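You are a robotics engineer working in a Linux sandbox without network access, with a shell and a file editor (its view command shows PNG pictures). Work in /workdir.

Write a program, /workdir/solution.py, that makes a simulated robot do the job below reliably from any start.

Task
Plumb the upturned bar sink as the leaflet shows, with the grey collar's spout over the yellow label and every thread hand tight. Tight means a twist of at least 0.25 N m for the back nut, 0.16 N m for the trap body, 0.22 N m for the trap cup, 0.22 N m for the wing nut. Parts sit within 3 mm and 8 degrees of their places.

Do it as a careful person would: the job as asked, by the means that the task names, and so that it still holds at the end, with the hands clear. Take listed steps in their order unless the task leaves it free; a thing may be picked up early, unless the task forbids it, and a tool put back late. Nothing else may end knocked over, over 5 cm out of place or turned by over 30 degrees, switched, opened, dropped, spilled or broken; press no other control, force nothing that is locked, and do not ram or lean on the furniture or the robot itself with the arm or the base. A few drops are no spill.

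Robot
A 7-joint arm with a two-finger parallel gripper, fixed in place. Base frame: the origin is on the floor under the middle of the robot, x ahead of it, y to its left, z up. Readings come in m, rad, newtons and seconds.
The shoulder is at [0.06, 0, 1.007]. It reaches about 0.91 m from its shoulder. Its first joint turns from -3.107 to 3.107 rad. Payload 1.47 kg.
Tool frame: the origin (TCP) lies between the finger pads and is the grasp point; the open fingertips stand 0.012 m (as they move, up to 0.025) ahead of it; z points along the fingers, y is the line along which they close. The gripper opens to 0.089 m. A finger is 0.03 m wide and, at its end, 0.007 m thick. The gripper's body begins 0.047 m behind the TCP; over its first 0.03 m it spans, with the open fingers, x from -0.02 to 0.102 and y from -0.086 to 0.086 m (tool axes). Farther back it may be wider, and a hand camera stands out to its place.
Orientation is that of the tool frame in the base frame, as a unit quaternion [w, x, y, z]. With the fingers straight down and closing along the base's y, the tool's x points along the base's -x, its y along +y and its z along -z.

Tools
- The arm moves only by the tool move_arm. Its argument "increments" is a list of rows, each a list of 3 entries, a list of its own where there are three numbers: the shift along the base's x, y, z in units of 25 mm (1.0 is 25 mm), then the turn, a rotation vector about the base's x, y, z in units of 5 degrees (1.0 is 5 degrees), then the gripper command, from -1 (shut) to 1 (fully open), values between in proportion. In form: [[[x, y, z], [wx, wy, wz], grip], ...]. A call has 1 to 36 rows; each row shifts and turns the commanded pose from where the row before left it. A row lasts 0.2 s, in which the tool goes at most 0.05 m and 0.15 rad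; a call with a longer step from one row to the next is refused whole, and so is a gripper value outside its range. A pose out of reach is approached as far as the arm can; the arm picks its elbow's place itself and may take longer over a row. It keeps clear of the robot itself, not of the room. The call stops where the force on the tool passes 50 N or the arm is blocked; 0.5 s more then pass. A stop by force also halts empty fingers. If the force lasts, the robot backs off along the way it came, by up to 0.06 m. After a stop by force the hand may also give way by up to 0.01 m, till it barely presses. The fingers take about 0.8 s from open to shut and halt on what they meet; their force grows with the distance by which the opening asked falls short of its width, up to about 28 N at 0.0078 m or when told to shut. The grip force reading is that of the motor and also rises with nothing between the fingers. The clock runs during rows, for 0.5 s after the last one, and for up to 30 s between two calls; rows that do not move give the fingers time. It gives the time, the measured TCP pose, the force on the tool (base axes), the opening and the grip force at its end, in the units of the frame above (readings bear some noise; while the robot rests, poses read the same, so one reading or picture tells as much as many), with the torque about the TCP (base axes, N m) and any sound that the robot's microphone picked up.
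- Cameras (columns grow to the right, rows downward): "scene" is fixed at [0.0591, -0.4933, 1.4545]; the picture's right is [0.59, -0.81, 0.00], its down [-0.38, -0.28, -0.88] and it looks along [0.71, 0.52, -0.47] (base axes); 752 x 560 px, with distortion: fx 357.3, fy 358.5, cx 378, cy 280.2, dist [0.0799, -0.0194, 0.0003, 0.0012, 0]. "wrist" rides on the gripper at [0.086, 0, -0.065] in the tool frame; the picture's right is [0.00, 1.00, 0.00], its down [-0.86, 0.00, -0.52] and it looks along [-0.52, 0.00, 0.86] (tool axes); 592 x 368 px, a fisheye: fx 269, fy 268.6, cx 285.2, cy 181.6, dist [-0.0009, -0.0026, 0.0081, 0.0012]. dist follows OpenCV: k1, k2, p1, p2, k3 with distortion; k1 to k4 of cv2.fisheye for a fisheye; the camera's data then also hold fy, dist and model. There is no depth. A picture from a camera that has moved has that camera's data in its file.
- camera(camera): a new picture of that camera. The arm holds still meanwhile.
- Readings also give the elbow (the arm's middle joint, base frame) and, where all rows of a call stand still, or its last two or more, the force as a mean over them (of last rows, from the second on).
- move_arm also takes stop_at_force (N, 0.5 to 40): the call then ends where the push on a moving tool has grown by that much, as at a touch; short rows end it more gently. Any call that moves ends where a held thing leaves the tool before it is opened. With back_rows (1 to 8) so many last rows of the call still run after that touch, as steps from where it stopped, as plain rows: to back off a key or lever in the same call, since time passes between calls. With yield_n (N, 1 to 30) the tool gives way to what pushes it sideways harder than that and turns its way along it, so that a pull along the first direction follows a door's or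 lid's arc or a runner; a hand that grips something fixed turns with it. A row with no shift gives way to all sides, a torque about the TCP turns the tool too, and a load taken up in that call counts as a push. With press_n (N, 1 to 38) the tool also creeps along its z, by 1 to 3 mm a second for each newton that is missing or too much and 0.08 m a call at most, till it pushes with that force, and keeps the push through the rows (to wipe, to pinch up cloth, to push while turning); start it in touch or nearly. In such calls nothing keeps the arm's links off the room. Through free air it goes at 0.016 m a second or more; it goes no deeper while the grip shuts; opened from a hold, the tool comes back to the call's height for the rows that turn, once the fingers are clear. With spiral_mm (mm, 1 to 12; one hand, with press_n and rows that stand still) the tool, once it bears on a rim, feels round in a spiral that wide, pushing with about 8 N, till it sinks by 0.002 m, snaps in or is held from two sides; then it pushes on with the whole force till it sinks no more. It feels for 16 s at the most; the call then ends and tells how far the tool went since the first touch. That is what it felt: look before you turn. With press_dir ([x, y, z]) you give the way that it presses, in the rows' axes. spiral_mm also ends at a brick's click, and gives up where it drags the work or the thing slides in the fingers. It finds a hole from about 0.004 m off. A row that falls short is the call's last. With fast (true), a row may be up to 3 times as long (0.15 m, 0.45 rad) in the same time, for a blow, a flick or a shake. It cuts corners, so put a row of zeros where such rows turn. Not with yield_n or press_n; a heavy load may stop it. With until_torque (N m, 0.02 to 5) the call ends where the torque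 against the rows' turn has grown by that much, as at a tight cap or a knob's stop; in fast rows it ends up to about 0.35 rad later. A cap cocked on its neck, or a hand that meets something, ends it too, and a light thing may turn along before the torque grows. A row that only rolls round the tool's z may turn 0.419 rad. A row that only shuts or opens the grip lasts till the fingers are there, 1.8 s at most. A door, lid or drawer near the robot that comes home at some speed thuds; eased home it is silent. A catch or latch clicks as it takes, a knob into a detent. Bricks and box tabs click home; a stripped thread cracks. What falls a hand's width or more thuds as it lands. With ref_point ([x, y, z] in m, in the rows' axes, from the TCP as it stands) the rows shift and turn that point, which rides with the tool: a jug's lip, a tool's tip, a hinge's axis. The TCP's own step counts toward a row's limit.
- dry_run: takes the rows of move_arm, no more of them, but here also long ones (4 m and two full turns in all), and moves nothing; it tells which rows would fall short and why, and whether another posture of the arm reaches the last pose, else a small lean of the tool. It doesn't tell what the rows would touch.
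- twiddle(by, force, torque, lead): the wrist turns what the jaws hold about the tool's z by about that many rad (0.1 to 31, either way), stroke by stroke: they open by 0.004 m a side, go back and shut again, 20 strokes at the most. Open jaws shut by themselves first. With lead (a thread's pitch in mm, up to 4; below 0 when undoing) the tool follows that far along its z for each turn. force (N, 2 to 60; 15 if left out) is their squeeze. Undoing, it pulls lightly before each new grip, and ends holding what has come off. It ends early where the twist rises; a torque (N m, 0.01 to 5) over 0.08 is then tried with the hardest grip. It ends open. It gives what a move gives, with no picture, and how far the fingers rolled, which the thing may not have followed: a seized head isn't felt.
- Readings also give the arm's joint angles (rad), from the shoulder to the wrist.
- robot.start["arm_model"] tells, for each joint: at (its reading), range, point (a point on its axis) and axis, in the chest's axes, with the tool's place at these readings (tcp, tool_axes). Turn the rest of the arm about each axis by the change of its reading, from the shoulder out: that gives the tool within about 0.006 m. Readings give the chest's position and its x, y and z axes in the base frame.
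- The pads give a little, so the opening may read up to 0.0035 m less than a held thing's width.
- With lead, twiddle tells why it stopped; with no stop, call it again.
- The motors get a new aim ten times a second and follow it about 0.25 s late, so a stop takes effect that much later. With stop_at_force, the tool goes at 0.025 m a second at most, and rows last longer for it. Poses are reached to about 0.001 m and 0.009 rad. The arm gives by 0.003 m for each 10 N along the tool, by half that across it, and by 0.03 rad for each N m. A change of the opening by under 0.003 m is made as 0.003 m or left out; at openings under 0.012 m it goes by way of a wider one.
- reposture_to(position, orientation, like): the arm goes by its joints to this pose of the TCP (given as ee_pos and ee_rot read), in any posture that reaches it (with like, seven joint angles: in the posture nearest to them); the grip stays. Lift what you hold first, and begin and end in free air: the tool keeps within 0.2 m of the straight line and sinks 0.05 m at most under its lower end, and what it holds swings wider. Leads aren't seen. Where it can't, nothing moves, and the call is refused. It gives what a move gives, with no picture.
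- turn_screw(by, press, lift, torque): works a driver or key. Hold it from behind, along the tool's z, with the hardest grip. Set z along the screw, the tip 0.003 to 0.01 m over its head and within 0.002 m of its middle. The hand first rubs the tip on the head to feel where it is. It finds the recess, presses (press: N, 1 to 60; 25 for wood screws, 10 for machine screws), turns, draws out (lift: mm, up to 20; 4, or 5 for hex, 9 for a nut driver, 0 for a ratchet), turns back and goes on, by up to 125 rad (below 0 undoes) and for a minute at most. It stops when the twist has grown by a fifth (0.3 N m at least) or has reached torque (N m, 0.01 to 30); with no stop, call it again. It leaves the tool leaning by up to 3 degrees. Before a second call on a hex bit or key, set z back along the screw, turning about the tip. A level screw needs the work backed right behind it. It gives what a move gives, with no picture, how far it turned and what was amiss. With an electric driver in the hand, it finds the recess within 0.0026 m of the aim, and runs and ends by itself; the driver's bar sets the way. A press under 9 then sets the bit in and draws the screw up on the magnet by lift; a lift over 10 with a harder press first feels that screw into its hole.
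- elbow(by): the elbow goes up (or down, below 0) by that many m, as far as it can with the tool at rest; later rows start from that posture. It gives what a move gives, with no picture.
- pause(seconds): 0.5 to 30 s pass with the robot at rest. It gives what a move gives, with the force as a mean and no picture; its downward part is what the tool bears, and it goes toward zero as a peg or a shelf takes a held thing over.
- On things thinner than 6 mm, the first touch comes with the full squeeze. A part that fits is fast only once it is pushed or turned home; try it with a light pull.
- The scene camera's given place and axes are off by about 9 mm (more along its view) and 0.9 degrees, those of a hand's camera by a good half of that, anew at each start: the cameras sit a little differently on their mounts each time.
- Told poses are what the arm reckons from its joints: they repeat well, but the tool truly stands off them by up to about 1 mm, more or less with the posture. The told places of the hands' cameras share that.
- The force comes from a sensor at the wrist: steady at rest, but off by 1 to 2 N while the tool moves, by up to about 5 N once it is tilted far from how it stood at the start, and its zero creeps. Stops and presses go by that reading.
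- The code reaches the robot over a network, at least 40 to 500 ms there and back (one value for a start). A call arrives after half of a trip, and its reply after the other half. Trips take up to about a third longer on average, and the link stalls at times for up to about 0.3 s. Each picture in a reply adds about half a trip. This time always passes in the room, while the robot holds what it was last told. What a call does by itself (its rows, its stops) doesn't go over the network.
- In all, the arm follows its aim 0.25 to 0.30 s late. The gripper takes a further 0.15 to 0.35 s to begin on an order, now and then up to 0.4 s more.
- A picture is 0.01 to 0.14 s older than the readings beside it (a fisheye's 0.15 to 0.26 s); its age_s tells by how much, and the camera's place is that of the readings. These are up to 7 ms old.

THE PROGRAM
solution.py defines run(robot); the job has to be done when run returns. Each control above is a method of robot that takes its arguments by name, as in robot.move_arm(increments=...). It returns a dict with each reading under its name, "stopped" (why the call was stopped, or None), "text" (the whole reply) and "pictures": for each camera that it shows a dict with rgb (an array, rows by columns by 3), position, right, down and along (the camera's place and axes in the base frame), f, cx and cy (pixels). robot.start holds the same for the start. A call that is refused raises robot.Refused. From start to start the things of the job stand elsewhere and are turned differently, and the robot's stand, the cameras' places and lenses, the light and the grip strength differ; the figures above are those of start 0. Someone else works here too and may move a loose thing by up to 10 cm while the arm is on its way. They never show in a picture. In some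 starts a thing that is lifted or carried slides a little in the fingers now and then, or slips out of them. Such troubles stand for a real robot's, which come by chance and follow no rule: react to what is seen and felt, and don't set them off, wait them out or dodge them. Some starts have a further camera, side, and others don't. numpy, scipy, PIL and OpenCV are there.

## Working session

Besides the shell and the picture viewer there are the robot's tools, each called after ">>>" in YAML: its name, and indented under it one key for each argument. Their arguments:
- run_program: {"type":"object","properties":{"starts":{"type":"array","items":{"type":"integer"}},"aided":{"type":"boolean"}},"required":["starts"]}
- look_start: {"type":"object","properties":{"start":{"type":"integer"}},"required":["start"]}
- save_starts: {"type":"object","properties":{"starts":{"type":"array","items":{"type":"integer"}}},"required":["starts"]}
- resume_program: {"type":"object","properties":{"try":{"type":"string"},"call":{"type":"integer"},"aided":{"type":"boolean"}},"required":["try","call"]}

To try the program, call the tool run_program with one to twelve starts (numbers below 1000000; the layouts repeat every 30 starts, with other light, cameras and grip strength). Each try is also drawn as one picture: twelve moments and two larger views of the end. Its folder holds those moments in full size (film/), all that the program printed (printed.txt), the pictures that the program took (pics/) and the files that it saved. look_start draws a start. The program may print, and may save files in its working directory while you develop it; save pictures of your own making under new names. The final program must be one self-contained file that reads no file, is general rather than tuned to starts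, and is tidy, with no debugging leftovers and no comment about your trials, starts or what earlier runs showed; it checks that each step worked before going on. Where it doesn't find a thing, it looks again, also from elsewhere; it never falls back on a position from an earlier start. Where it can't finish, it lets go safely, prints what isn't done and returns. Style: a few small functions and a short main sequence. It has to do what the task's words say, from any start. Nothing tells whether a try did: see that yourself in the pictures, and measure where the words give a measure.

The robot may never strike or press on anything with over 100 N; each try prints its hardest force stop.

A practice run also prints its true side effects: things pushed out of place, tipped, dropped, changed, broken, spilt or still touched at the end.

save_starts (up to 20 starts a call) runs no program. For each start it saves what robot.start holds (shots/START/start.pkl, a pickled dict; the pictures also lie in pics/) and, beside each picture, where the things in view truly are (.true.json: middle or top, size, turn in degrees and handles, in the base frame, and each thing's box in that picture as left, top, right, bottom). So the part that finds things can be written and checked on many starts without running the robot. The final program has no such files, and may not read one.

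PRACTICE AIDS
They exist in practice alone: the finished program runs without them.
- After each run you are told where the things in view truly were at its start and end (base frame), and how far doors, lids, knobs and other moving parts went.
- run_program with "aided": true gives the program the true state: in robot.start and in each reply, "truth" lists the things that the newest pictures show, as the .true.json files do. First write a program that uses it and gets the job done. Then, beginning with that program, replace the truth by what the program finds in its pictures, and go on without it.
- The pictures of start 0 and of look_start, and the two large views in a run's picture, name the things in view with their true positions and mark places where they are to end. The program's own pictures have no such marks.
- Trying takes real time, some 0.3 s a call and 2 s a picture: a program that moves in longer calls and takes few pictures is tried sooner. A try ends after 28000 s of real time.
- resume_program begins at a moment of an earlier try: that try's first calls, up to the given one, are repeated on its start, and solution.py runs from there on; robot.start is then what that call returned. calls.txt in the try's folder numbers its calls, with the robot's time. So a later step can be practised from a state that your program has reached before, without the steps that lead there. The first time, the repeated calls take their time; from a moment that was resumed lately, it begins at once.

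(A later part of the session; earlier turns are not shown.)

View /tmp/a.png

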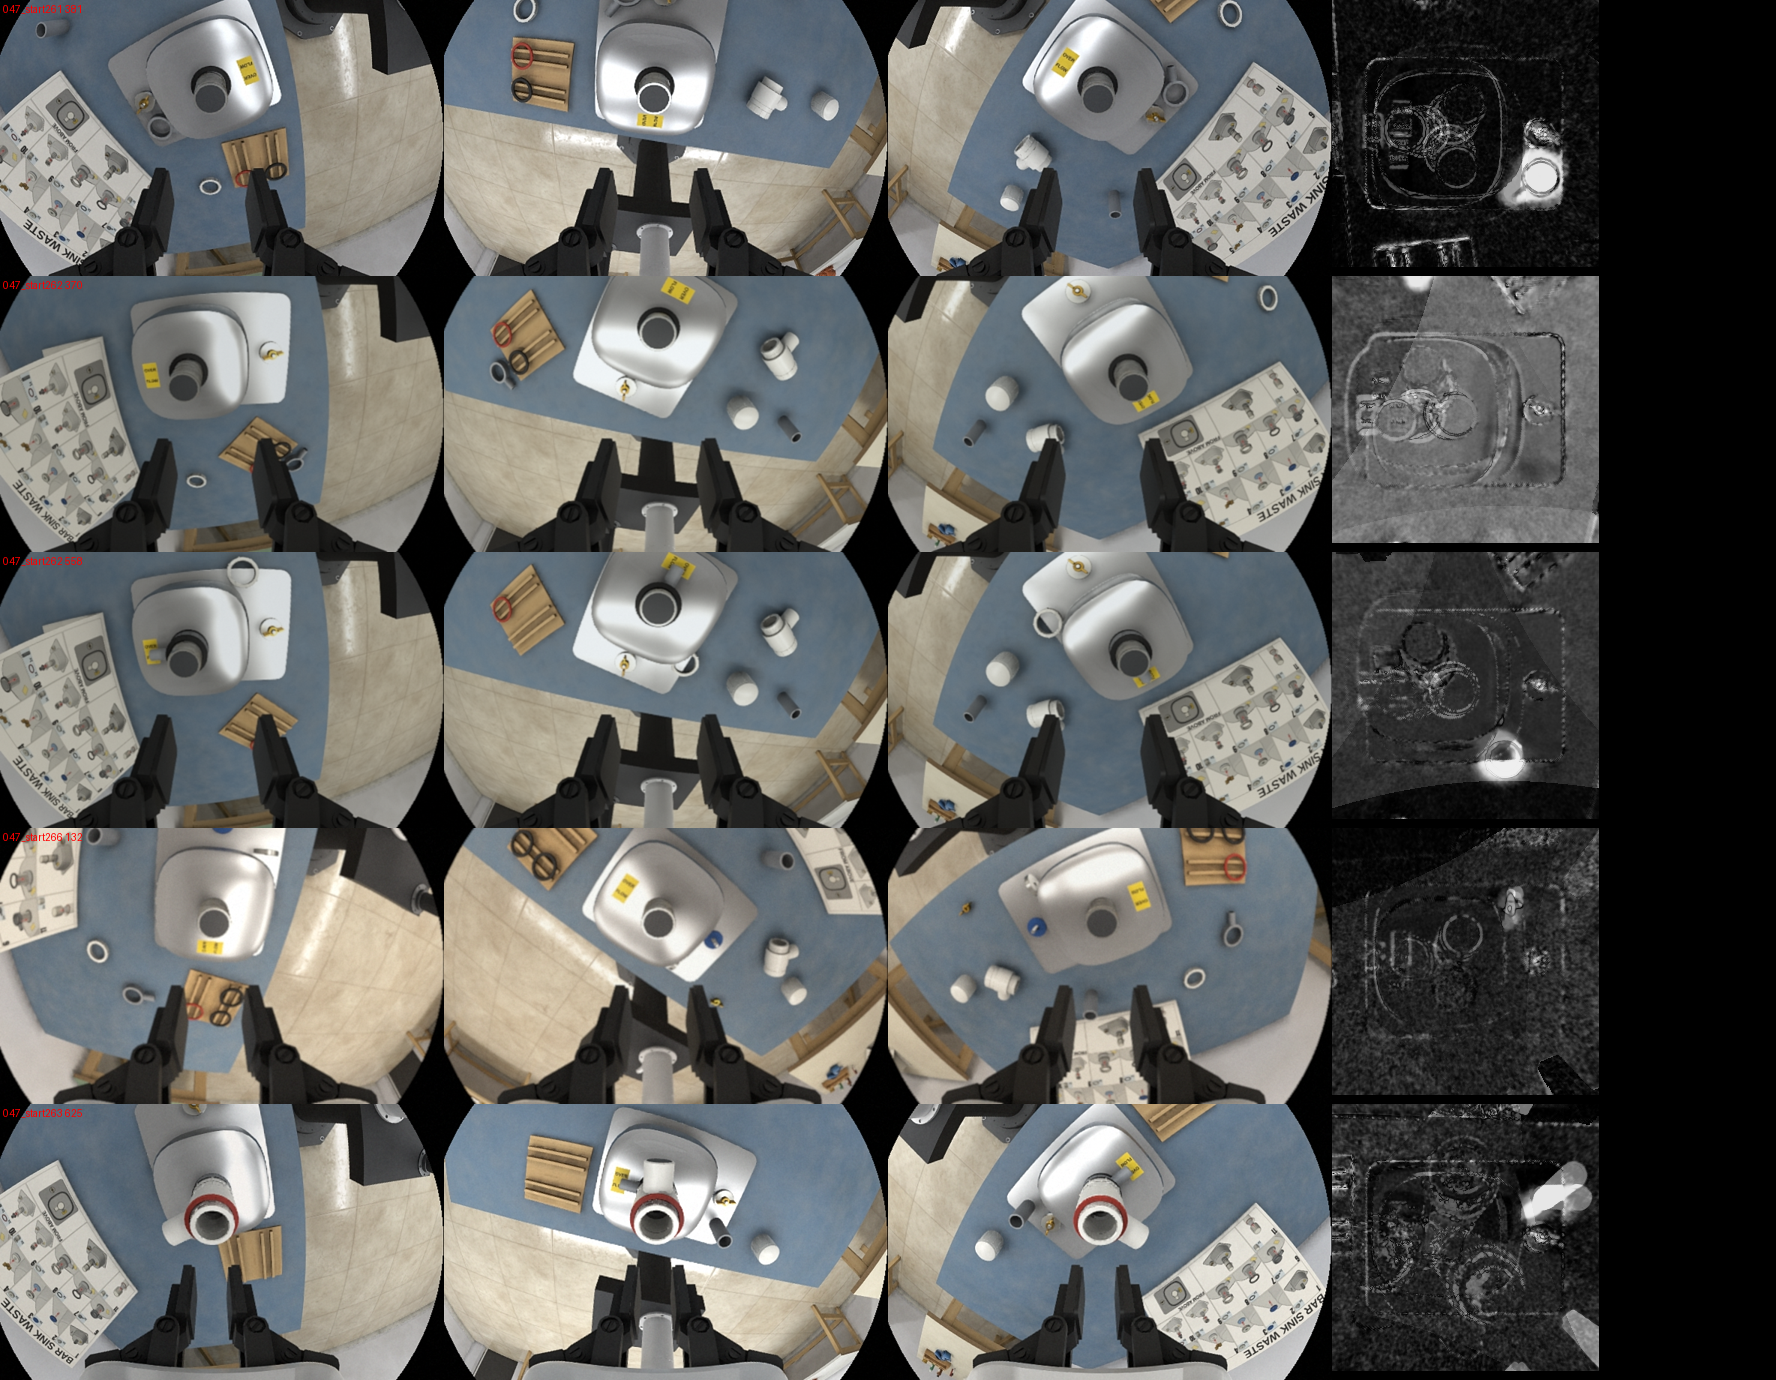

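```bash
cd /workdir; wc src/*; cat src/1_* src/2_*
```

```text
  332  2014 15849 src/1_model.py
  185  1248  9795 src/2_sight.py
  184  1228  9938 src/3_arm.py
  228  1625 13010 src/4_bench.py
  296  1954 14851 src/5_pick.py
  323  1776 14255 src/6_fit.py
 1548  9845 77698 total
"""Plumb an upturned bar sink as its leaflet shows, by the wrist camera and by touch.

Poses are 4 x 4 matrices in the base frame; lengths are in m, angles in rad.
"""
from dataclasses import dataclass
from functools import partial
from itertools import product

import cv2
import numpy as np
from numpy.linalg import inv, norm
from scipy.optimize import least_squares
from scipy.spatial import ConvexHull
from scipy.spatial.transform import Rotation


class Trouble(Exception):
    """A step did not work."""


# ---------------------------------------------------------------- geometry

def frame(pos, yaw=0.0, pitch=0.0, roll=0.0):
    pose = np.eye(4)
    pose[:3, :3] = Rotation.from_euler("ZYX", [yaw, pitch, roll]).as_matrix()
    pose[:len(pos), 3] = pos
    return pose


def hand(pos, yaw, tilt=0.0, roll=0.0):
    """A tool pose: fingers down, the camera on the side of yaw, leaning back by tilt."""
    return frame(pos, yaw, -tilt, np.pi + roll)


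def leaning(lean, x, z=0.0, spin=0.0):
    """The frame of a thing that has its foot at x and z, is spun about its axis and leans towards x."""
    return frame((x, 0, z), 0, lean) @ frame((), spin)


def nudge(change):
    """The pose made of a shift and a rotation vector."""
    pose = frame(change[:3])
    pose[:3, :3] = Rotation.from_rotvec(change[3:]).as_matrix()
    return pose


def between(start, end):
    """The shift and the rotation vector that lead from one pose to another."""
    return np.r_[(end - start)[:3, 3], Rotation.from_matrix(end[:3, :3] @ start[:3, :3].T).as_rotvec()]


def raised(pose, by):
    return frame((0, 0, by)) @ pose


def carry(pose, points):
    return np.asarray(points) @ pose[:3, :3].T + pose[:3, 3]


def unit(vectors):
    return vectors / (norm(vectors, axis=-1, keepdims=True) + 1e-12)


def wrap(angle):
    return (angle + np.pi) % (2 * np.pi) - np.pi


def heading(pose):
    return np.arctan2(pose[1, 0], pose[0, 0])


def slant_of(pose):
    return np.arcsin(min(norm(pose[2, :2]), 1))


def grid(centre, reach, cell, z=0.0):
    steps = np.arange(-round(reach / cell), round(reach / cell) + 1) * cell
    x, y = np.meshgrid(steps + centre[0], steps + centre[1])
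    return np.dstack([x, y, np.full_like(x, z)])


def outside(boxes, points):
    """Distance in plan from rounded boxes, each (x, y, half length, half width, rounding)."""
    gaps = []
    for x, y, half_x, half_y, rounding in boxes:
        beyond = abs(points[..., :2] - (x, y)) - (half_x, half_y)
        gaps.append(norm(np.maximum(beyond, 0), axis=-1) + np.minimum(beyond.max(-1), 0) - rounding)
    return np.min(gaps, axis=0)


def disc(radius):
    return [(0, 0, 0, 0, radius)]


# An outline has one row for each point of an edge: the point, its tangent, the side that it is seen from
# and, where the point lies on the axis of a rod, the rod's radius.

UP, DOWN, OUT, IN = (0, 1), (0, -1), (1, 0), (-1, 0)


def circle(radius, z, side=UP):
    """A level circle that is seen from one side."""
    angles = np.linspace(0, 2 * np.pi, 60, endpoint=False)
    out = np.c_[np.cos(angles), np.sin(angles), 0 * angles]
    return np.hstack([radius * out + (0, 0, z), np.cross((0, 0, 1), out), side[0] * out + (0, 0, side[1]), 0 * out[:, :1]])


def line(start, end, z, count):
    start, end = np.r_[start, z], np.r_[end, z]
    return np.hstack([np.linspace(start, end, count), np.tile([*unit(end - start), 0, 0, 1, 0], (count, 1))])


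def rod(start, end, radius, count):
    axis = unit(np.subtract(end, start))
    return np.array([[*point, *(side * axis), 0, 0, 0, radius] for point in np.linspace(start, end, count) for side in (1, -1)])


def rectangle(x0, x1, half, z, corner, count):
    return np.vstack([line((x0 + corner, y), (x1 - corner, y), z, count) for y in (-half, half)]
                     + [line((x, corner - half), (x, half - corner), z, count) for x in (x0, x1)])


def ring(radius, bore, height):
    """The edges of a flat ring, as its rounded corners show them."""
    return np.vstack([circle(radius, height), circle(bore, height - 0.0004), circle(radius, 0.0003, OUT), circle(bore, 0.0005, IN)])


def flanks(radius, foot, top):
    return rod((0, 0, foot + 0.002), (0, 0, top - 0.002), radius, round((top - foot) / 0.003))


def pipe_end(radius, bore, z, side):
    return np.vstack([circle(radius, z, OUT), circle(radius, z, side), circle(bore, z, side)])


def stub(radius, end, count):
    """A pipe that sticks out of a round part."""
    return np.vstack([rod((0, 0, 0.034), (0, 0, end - 0.002), radius, count), circle(radius, end, OUT)])


def placed(outline, pose):
    rot = pose[:3, :3].T
    return np.hstack([carry(pose, outline[:, :3]), outline[:, 3:6] @ rot, outline[:, 6:9] @ rot, outline[:, 9:]])


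# ---------------------------------------------------------------- the things of the job

TABLE = 0.74
FLANGE = 0.743
RAILS = 0.756
BOWL_TOP = 0.84

# Brightness, red over blue and green over both, as logarithms against the table's colour: middle and spread.
COLOURS = {
    "table": ((0, 0, 0), (9, 0.12, 9)),
    "blue": ((0, -0.7, 0), (9, 0.3, 9)),
    "red": ((0, 1.15, -0.27), (9, 0.5, 0.14)),
    "brass": ((0, 1.35, 0.34), (9, 0.85, 0.24)),
    "yellow": ((0.2, 1.35, 0.44), (0.5, 0.5, 0.16)),
    "wood": ((0, 0.78, 0.06), (9, 0.25, 0.06)),
    "white": ((0.4, 0.3, 0), (0.7, 0.13, 0.08)),
    "steel": ((0.2, 0.27, 0), (9, 0.13, 0.08)),
    "grey": ((-0.2, 0.19, 0), (0.7, 0.09, 0.08)),
    "black": ((-0.9, 0.35, 0), (0.45, 0.3, 0.1)),
}
PALE = ("white", "steel", "grey")       # these do not stand out against the sink


@dataclass(eq=False)
class Shape:
    """How a thing looks and what room it takes, in its own frame."""
    name: str
    colour: str
    boxes: list                 # its plan
    height: float
    levels: tuple = (0,)        # heights at which the plan is looked for
    bore: float = 0.0
    period: float = 0.0         # the turn after which it looks the same, 0 if round
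    outline: np.ndarray = None
    origin: float = 0.0         # height of its frame over what it lies on

    @property
    def radius(self):
        return max(np.hypot(abs(x) + half_x, abs(y) + half_y) + rounding for x, y, half_x, half_y, rounding in self.boxes)

    def yaws(self, step):
        return np.arange(0, self.period, step) if self.period else [0]


@dataclass(eq=False)
class Part(Shape):
    """A shape that is picked up."""
    width: float = 0.0          # between the fingers
    tips: float = 0.0           # height of the fingertips in its frame
    grip_x: float = 0.0
    sides: tuple = (0,)         # 0: it is taken across its width; 1 or -1: by its wall on that side
    along: bool = False         # the fingers have to lie along its x
    spare_grips: tuple = ()     # for a tight spot, each as grip_x, the hand's turn against its x, and width
    becomes: Shape = None       # if it is not upright: what it is once the hand has tipped it
    laid: np.ndarray = None     # the frame of that in this one
    tilt: float = 0.0           # of the hand that takes it for that
    crown: np.ndarray = None    # its round top edges, if it hides the mouth that it goes on

    @property
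    def soft(self):
        return 0 not in self.sides


@dataclass
class Step:
    """Where a part goes. Heights are those of the part's foot."""
    part: Part
    post: float                 # place of the stud or the tail along the sink's x
    mouth: np.ndarray           # outline of what it goes over or into
    rim: float                  # height of that mouth
    rests: float                # where it stops when lowered
    seat: float                 # where it ends
    yaw: float = None           # its turn against the sink, if that matters
    turn: float = 0.0           # length of its thread
    twist: float = 0.0          # torque to tighten it to
    push: float = None          # opening of the fingers that push it home


def rubber(name, colour, bore, height):
    return Part(name, colour, disc(0.029), height, (height,), bore, outline=ring(0.029, bore, height - 0.0007),
                width=0.058, tips=0.001, sides=(1, -1))


LABEL_EDGE = rectangle(-0.069, -0.047, 0.02, 0.1002, 0.002, 10)
FLANGE_EDGE = rectangle(-0.1147, 0.1847, 0.1147, 0.0027, 0.03, 30)
TAIL_EDGE = circle(0.01775, 0.156)
NECK_EDGE = np.vstack([circle(0.0227, 0.074), circle(0.0168, 0.074)])
BODY_EDGE = np.vstack([NECK_EDGE, circle(0.0285, 0.058, OUT), rod((0, -0.036, 0.0425), (0, -0.058, 0.0425), 0.0155, 12)])
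TUBE_EDGE = np.vstack([circle(0.0159, 0.075), circle(0.01275, 0.075)])
CUP_EDGE = circle(0.0283, 0.052)

SINK = Shape("sink", "steel", [(0.035, 0, 0.135, 0.1, 0.015)], 0.004, (0.003,), period=2 * np.pi,
             outline=np.vstack([TAIL_EDGE, LABEL_EDGE, FLANGE_EDGE]))
LABEL = Shape("label", "yellow", [(-0.058, 0, 0.011, 0.02, 0)], 0.1, (0.1,))
BOWL = Shape("bowl", "steel", [(0, 0, 0.047, 0.047, 0.05)], 0.1)
REST = Shape("seal rest", "wood", [(0, 0, 0.075, 0.075, 0)], 0.004, (0.008,), period=np.pi / 2)
REST_RAILS = [(0, y, 0.07, 0.003, 0) for y in (-0.05, -0.026, 0.026, 0.05)]
LEAFLET = Shape("leaflet", "white", [(0, 0, 0.21, 0.011, 0)], 0.03, (0.01,), period=np.pi)

WASHER = Part("blue washer", "blue", disc(0.021), 0.004, (0.004,), 0.0045, outline=ring(0.0208, 0.0045, 0.0034),
              width=0.042, tips=-0.002)
DISC = Part("clamp disc", "steel", disc(0.022), 0.009, (0.001, 0.009), outline=ring(0.0216, 0.0053, 0.0089),
            width=0.044, tips=0.002)
WING_NUT = Part("wing nut", "brass", disc(0.009) + [(0, 0, 0.02, 0.002, 0)], 0.02, (0.005, 0.015), period=np.pi,
                outline=np.vstack([ring(0.0085, 0.0049, 0.011)] + [line((0.013 * x, y), (0.019 * x, y), 0.018, 6)
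                                                                   for x in (-1, 1) for y in (-0.002, 0.002)]),
                width=0.018, tips=0.004, along=True)
GASKETS = [rubber(f"{which} black gasket", "black", 0.022, 0.005) for which in ("lower", "upper")]
COLLAR = Part("overflow collar", "grey", disc(0.028) + [(0.04, 0, 0.016, 0.0085, 0)], 0.018, (0.002, 0.016), 0.022,
              period=2 * np.pi, width=0.056, tips=0.004, sides=(0, 1, -1),
              outline=np.vstack([ring(0.028, 0.0218, 0.017), placed(stub(0.0085, 0.056, 15), leaning(np.pi / 2, 0, 0.009))]))
NUT = Part("back nut", "white", disc(0.028), 0.012, (0.001, 0.012), 0.0215, outline=ring(0.028, 0.0218, 0.0109),
           width=0.056, tips=0.0025)
BODY = Part("trap body", "white", disc(0.028) + [(0, -0.04, 0.015, 0.0205, 0)], 0.074, (0.03, 0.055),
            period=2 * np.pi, outline=BODY_EDGE, width=0.0453, tips=0.061, crown=NECK_EDGE)
SEAL = rubber("red seal", "red", 0.0235, 0.004)
TUBE = Part("dip tube", "grey", disc(0.016), 0.075, (0.002, 0.04, 0.075),
            outline=np.vstack([TUBE_EDGE, circle(0.0159, 0, OUT)]), width=0.0318, tips=0.055, crown=TUBE_EDGE)
CUP = Part("trap cup", "white", disc(0.029), 0.057, (0.002, 0.052), width=0.057, tips=0.035,
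           outline=np.vstack([CUP_EDGE, circle(0.0283, 0, OUT)]), crown=CUP_EDGE)


def fallen(part, edges, lie, boxes, height, **rest):
    """A part as it lies when it is not upright; unless laid says otherwise, the hand tips it the whole way back."""
    usual = dict(period=2 * np.pi, along=True, width=part.width, becomes=part, laid=lie)
    return Part(part.name, part.colour, boxes, height, outline=placed(edges, lie), **usual | rest)


def lying_body(spin, origin=0.028):
    """The body on its side, with its spout spun by so much from straight down."""
    spout = [(0.0135, 0.045 * np.sign(spin), 0.015, 0.0155, 0)] * bool(spin)
    return fallen(BODY, WHOLE_BODY, leaning(np.pi / 2, -0.029, 0, np.pi / 2 + spin),
                  [(0, 0, 0.029, 0.028, 0), (0.037, 0, 0.008, 0.0225, 0)] + spout, 0.029,
                  origin=origin, tips=-0.011, grip_x=0.047, spare_grips=((-0.022, 0, 0.057), (0.008, np.pi / 2, 0.074)))


WHOLE_BODY = np.vstack([pipe_end(0.0227, 0.0168, 0.074, UP), flanks(0.0227, 0.06, 0.074), circle(0.0283, 0.058, OUT),
                        flanks(0.028, 0, 0.058), pipe_end(0.028, 0.022, 0, DOWN),
                        placed(stub(0.0155, 0.0605, 25), frame((0, 0, 0.0425), 0, 0, np.pi / 2))])
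WHOLE_CUP = np.vstack([circle(0.025, 0.057, OUT), flanks(0.0285, 0, 0.051), pipe_end(0.0285, 0.023, 0, DOWN)])
WHOLE_TUBE = np.vstack([pipe_end(0.0159, 0.01275, 0.075, UP), flanks(0.0159, 0, 0.075), pipe_end(0.0159, 0.01275, 0, DOWN)])
WHOLE_WING_NUT = np.vstack([pipe_end(0.0085, 0.0049, 0, DOWN)]
                           + [placed(rectangle(*span, 0.008, 0.001, 0.001, 15), frame((0, 0, 0.0116), 0, 0, -np.pi / 2))
                              for span in ((-0.0196, -0.0077), (0.0077, 0.0196))])

LYING_BODY, STILTED_BODY = lying_body(-1.36), lying_body(0, 0.0605)
PROPPED_BODY = fallen(BODY, WHOLE_BODY, leaning(0.68, -0.028, 0.018, np.pi / 2), [(0, 0, 0.036, 0.022, 0.006)], 0.073,
                      levels=(0.033, 0.053), width=0.057, tips=0.042)
UPTURNED_BODY = fallen(BODY, WHOLE_BODY, leaning(2.72, -0.01, 0.077, np.pi / 2), disc(0.029), 0.08, levels=(0.045, 0.075),
                       width=0.057, tips=0.051, becomes=STILTED_BODY, laid=leaning(1.15, 0.002, 0.0505))
HEADSTANDING_BODY = fallen(BODY, WHOLE_BODY, leaning(np.pi, 0, 0.074), disc(0.029), 0.074, levels=(0.045, 0.074), width=0.057,
                           tips=0.053, spare_grips=((0, np.pi / 2, 0.057),), becomes=LYING_BODY, laid=leaning(1.3, 0, 0.045))
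LYING_CUP = fallen(CUP, WHOLE_CUP, leaning(np.pi / 2, -0.026), [(0, 0, 0.026, 0.0285, 0), (0.028, 0, 0.003, 0.025, 0)], 0.029,
                   origin=0.0285, tips=-0.011, grip_x=0.024, spare_grips=((-0.02, 0, 0.057), (0.0025, np.pi / 2, 0.057)),
                   laid=leaning(1.38, -0.026))
UPTURNED_CUP = fallen(CUP, WHOLE_CUP, leaning(np.pi, 0, 0.057), disc(0.029), 0.057, levels=(0.057,), bore=0.02, period=0,
                      along=False, tips=0.031, becomes=LYING_CUP, laid=leaning(1.3, 0, 0.03))
LYING_TUBE = fallen(TUBE, WHOLE_TUBE, leaning(np.pi / 2, -0.0375), [(0, 0, 0.0375, 0.016, 0)], 0.016, period=np.pi,
                    origin=0.016, tips=-0.009, grip_x=0.033, spare_grips=((0, 0, 0.0318), (0, np.pi / 2, 0.075)))
LYING_WING_NUT = fallen(WING_NUT, WHOLE_WING_NUT, leaning(2.23, -0.0075, 0.014, np.pi / 2),
                        [(-0.0045, 0, 0.007, 0.009, 0), (0.003, 0, 0.006, 0.02, 0)], 0.022, levels=(0.009,),
                        width=0.04, tips=0.002, tilt=-0.35, laid=leaning(1.63, -0.0075, 0.014, np.pi / 2))

# The ways in which a part may lie about, the usual one first.
FORMS = {part: [part] for part in (WASHER, SEAL, *GASKETS, DISC, NUT, COLLAR)} | {
    CUP: [CUP, LYING_CUP, UPTURNED_CUP],
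    BODY: [LYING_BODY, BODY, lying_body(1.36), PROPPED_BODY, UPTURNED_BODY, HEADSTANDING_BODY, STILTED_BODY],
    WING_NUT: [WING_NUT, LYING_WING_NUT], TUBE: [TUBE, LYING_TUBE]}

STUD = 0.145
ON_TAIL = dict(post=0, mouth=TAIL_EDGE, rim=0.896)
ON_STUD = dict(post=STUD, mouth=FLANGE_EDGE, rim=0.774)
ON_NECK = dict(post=0, mouth=placed(NECK_EDGE, frame((0, 0, 0.142))), rim=0.956)
STEPS = [
    Step(WASHER, **ON_STUD, rests=0.747, seat=0.744, push=0.022),
    Step(DISC, **ON_STUD, rests=0.748, seat=0.748, push=0.022),
    Step(WING_NUT, **ON_STUD, rests=0.7645, seat=0.757, turn=40.0, twist=0.32),
    Step(GASKETS[0], **ON_TAIL, rests=0.896, seat=0.840, push=0.048),
    Step(COLLAR, **ON_TAIL, rests=0.845, seat=0.845, yaw=np.pi),
    Step(GASKETS[1], **ON_TAIL, rests=0.896, seat=0.863, push=0.048),
    Step(NUT, **ON_TAIL, rests=0.875, seat=0.868, turn=18.5, twist=0.36),
    Step(BODY, **ON_TAIL, rests=0.889, seat=0.882, yaw=3.22, turn=18.5, twist=0.26),
    Step(SEAL, **ON_NECK, rests=0.956, seat=0.940, push=0.051),
    Step(TUBE, **ON_NECK, rests=0.9065, seat=0.9065, push=0.02),
    Step(CUP, 0, placed(TUBE_EDGE, frame((0, 0, 0.1665))), 0.9815, rests=0.9535, seat=0.944, turn=18.5, twist=0.32),
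]


# ---------------------------------------------------------------- sight

PLAN, SPACE, SLANT, YAW, MOUNT = [0, 1], [0, 1, 2], [3, 4], [5], [6, 7, 8, 9, 10, 11]      # what a fit may change


class View:
    """A wrist picture that can be read at any point of the room."""

    def __init__(self, picture, mount):
        self.picture, self.mount = picture, mount
        self.told = frame(picture["position"])
        self.told[:3, :3] = Rotation.from_matrix(np.transpose([picture[k] for k in ("right", "down", "along")])).as_matrix()
        self.rgb = cv2.GaussianBlur(np.asarray(picture["rgb"], np.float32), (0, 0), 0.6)
        red, green, blue = np.log(self.rgb + 4).transpose(2, 0, 1)
        self.tones = np.dstack([(red + green + blue) / 3, red - blue, green - (red + blue) / 2])
        self.tones[self.fingers()] = np.nan

    @property
    def pose(self):
        return self.told @ nudge(self.mount)

    def fingers(self):
        """The broad dark patches that reach from the picture's lower edge up to the fingertips."""
        grey = self.rgb.mean(2)
        dark = cv2.morphologyEx(np.uint8(grey < 0.45 * np.median(grey)), cv2.MORPH_OPEN, np.ones((9, 9), np.uint8))
        dark[:int(self.picture["cy"]) + 20] = 0
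        patches = cv2.connectedComponents(dark)[1]
        return cv2.dilate(np.uint8(np.isin(patches, patches[-12:]) & (patches > 0)), np.ones((5, 5), np.uint8)) > 0

    def sample(self, image, points):
        seen, lens = carry(inv(self.pose), points), self.picture
        radius = np.hypot(seen[..., 0], seen[..., 1]) + 1e-9
        angle = np.arctan2(radius, seen[..., 2])
        scale = angle * np.polyval([*lens["dist"][::-1], 1.0], angle ** 2) / radius
        columns = np.float32(lens["f"] * scale * seen[..., 0] + lens["cx"])
        rows = np.float32(lens["fy"] * scale * seen[..., 1] + lens["cy"])
        return cv2.remap(image, columns, rows, cv2.INTER_LINEAR, borderValue=(np.nan,) * 3)

    def facing(self, outline):
        """Which points of an outline are turned to the lens and not hidden behind one of its rods."""
        rays, rods = self.rays(outline)[0], outline[outline[:, 9] > 0][::2]
        middles = rods[:, :3] - self.pose[:3, 3]
        depth = np.sum(middles * rods[:, 3:6], axis=1) / (rays @ rods[:, 3:6].T + 1e-12)
        hidden = (abs(depth - 0.49) < 0.49) & (norm(depth[..., None] * rays[:, None] - middles, axis=-1) < 0.9 * rods[:, 9])
        return ((np.sum(outline[:, 6:9] * unit(rays), axis=1) < -0.1) | (outline[:, 9] > 0)) & ~hidden.any(1)

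    def rays(self, outline):
        """The ray from the lens to each point of an outline, and the direction across the edge there."""
        rays = outline[:, :3] - self.pose[:3, 3]
        across = unit(np.cross(outline[:, 3:6], rays))
        return rays + across * outline[:, 9:], across

    def contrast(self, outline, shifts, pixels=0.8):
        """How much the colour changes within some pixels across each point of an outline, for each of some shifts."""
        rays, across = self.rays(outline)
        points = self.pose[:3, 3] + rays[:, None] + shifts
        step = pixels * (across * norm(rays, axis=1, keepdims=True) / self.picture["f"])[:, None]
        return np.nan_to_num(norm(self.sample(self.rgb, points + step) - self.sample(self.rgb, points - step), axis=-1))

    def edges(self, outline, reach):
        """The sharpest edge near each point: the plane through it and the lens, and whether there is one."""
        rays, across = self.rays(outline)
        shifts = across[:, None] * np.linspace(-reach, reach, 41)[:, None]
        contrast = self.contrast(outline, shifts)
        best = contrast.argmax(1)
        planes = unit(np.cross(outline[:, 3:6], rays + shifts[np.arange(len(best)), best])) @ self.pose[:3, :3]
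        return planes, (best > 0) & (best < 40) & (contrast.max(1) > 8) & self.facing(outline)


def refine(views, outline, pose, free, reaches):
    """Pull an outline onto the edges in some views. Free are entries of the pose's change (0 to 5) and of the
    camera's mount (6 to 11). Gives the pose and the share of the outline that lies on an edge."""
    mount = views[0].mount
    for reach in reaches:
        found = [view.edges(placed(outline, pose), reach) for view in views]

        def misses(values):
            change = np.zeros(12)
            change[free] = values
            points = carry(pose @ nudge(change[:6]), outline[:, :3])
            pixels = []
            for view, (planes, ok) in zip(views, found):
                seen = carry(inv(view.pose @ nudge(change[6:])), points)
                pixels.append((view.picture["f"] * (np.sum(planes * seen, 1) + outline[:, 9]) / norm(seen, axis=1))[ok])
            return np.concatenate([*pixels, 30 * values])

        best = least_squares(misses, np.zeros(len(free)), loss="cauchy", f_scale=max(0.4, 200 * reach), x_scale=0.001)
        change = np.zeros(12)
        change[free] = best.x
        pose = pose @ nudge(change[:6])
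        mount += change[6:]
    in_sight = sum(np.sum(view.facing(placed(outline, pose))) for view in views)
    return pose, np.sum(abs(best.fun[:-len(free)]) < 0.8) / max(in_sight, 1)


def sweep(view, outline, pose, reach, turns, cell=0.001, pixels=0.8):
    """Of the poses within reach and turned by one of some turns, the one that lays an outline on the most contrast."""
    shifts = grid((0, 0), reach, cell).reshape(-1, 3)
    best = (-1, pose)
    for turn in turns:
        turned = pose @ frame((), turn)
        seen = placed(outline, turned)
        facing = view.facing(seen)
        if facing.any():
            support = np.sqrt(np.minimum(view.contrast(seen[facing], shifts, pixels), 60)).mean(0)
            best = max(best, (support.max(), frame(shifts[support.argmax()]) @ turned), key=lambda option: option[0])
    return best[1]


def trace(view, outline, pose, reach, turns=(0,)):
    """Find an outline within reach of where it should be, and turned by about one of some turns."""
    return refine([view], outline, sweep(view, outline, pose, reach, turns), PLAN + YAW * (len(turns) > 1), (0.0013, 0.001, 0.001))


def table_tone(views):
    """The colour of the table: the bluest large surface in front of the robot."""
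    points = grid((0.6, 0.15), 0.3, 0.005, TABLE)
    tones = np.vstack([view.sample(view.tones, points).reshape(-1, 3) for view in views])
    tones = tones[np.isfinite(tones[:, 0])]
    return np.median(tones[tones[:, 1] < np.percentile(tones[:, 1], 40)], axis=0)


def likeness(views, white_point, colour, points):
    """How much points look like a colour, 0 to 1, with most trust in the views from straight above."""
    middle, spread = COLOURS[colour]
    total, weights = 0.0, 0.02
    for view in views:
        like = np.exp(-np.sum(((view.sample(view.tones, points) - white_point - middle) / spread) ** 2, axis=-1) ** 2)
        weight = np.isfinite(like) * unit(view.pose[:3, 3] - points)[..., 2] ** 4
        total, weights = total + weight * np.nan_to_num(like), weights + weight
    return total / weights


def novelty(before, after, points):
    """How much points have changed between two sets of views from the same poses, 0 to 1."""
    total, weights = np.zeros(points.shape[:-1]), 0.2
    for old, new in zip(before, after):
        change = norm(new.sample(new.tones, points) - old.sample(old.tones, points), axis=-1)
        total, weights = total + np.nan_to_num(1 - np.exp(-(change / 0.1) ** 2)), weights + np.isfinite(change)
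    return total / weights


def matches(cue, shape, points, yaws):
    """For each yaw and each point of a grid: how much more of a cue lies within the shape than round it."""
    cell = points[0, 1, 0] - points[0, 0, 0]
    band = max(0.007, 3 * cell)
    seen = np.mean([cue(points + (0, 0, z)) for z in shape.levels], axis=0)
    near = grid((0, 0), shape.radius + band, cell)
    scores = []
    for yaw in yaws:
        gap = outside(shape.boxes, carry(frame((), -yaw), near))
        if shape.bore:
            gap = np.maximum(gap, shape.bore - norm(near, axis=-1))
        face = np.clip(0.5 - gap / cell, 0, 1)
        rim = np.clip(0.5 - (gap - band) / cell, 0, 1) - face
        scores.append(cv2.filter2D(seen, -1, face / face.sum() - rim / rim.sum(), borderType=cv2.BORDER_CONSTANT))
    return np.array(scores)


def best_match(scores, points, yaws):
    yaw, *cell = np.unravel_index(scores.argmax(), scores.shape)
    return scores.max(), frame(points[tuple(cell)], yaws[yaw])


def trace_askew(view, outline, pose):
    """Find the outline of a flat part that leans on something, whichever way."""
    starts = [pose @ frame((), way) @ leaning(0.4, 0, 0, -way) for way in np.arange(0, 6.2, np.pi / 4)]
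    return max((refine([view], outline, sweep(view, outline, start, 0.014, [0], 0.002, 2.5), SPACE + SLANT,
                       (0.004, 0.003, 0.002, 0.0013, 0.001)) for start in starts), key=lambda option: option[1])


def recognise(view, cue, form, place, ground):
    """Fit a form near a place, by a cue and then by its edges. Gives how well each fits, and the pose."""
    points, yaws = grid(place, 0.04 + form.radius, 0.002, ground + form.origin), form.yaws(0.1)
    near = norm(points[..., :2] - place, axis=-1) < 0.025
    score, pose = best_match(matches(cue, form, points, yaws) * near, points, yaws)
    if form.height > 0.025 or form.becomes:
        pose = sweep(view, form.outline, pose, 0.024, yaws, 0.002, 2.5)
    level, share = trace(view, form.outline, pose, 0.007, np.arange(-0.15, 0.16, 0.03) if form.period else [0])
    if share < 0.55 and form.height < 0.02 and not form.becomes:
        askew, fit = trace_askew(view, form.outline, raised(pose, 0.008 * (ground < RAILS)))
        if fit > share + 0.15:
            return score, fit, askew
    return score, share, level
```

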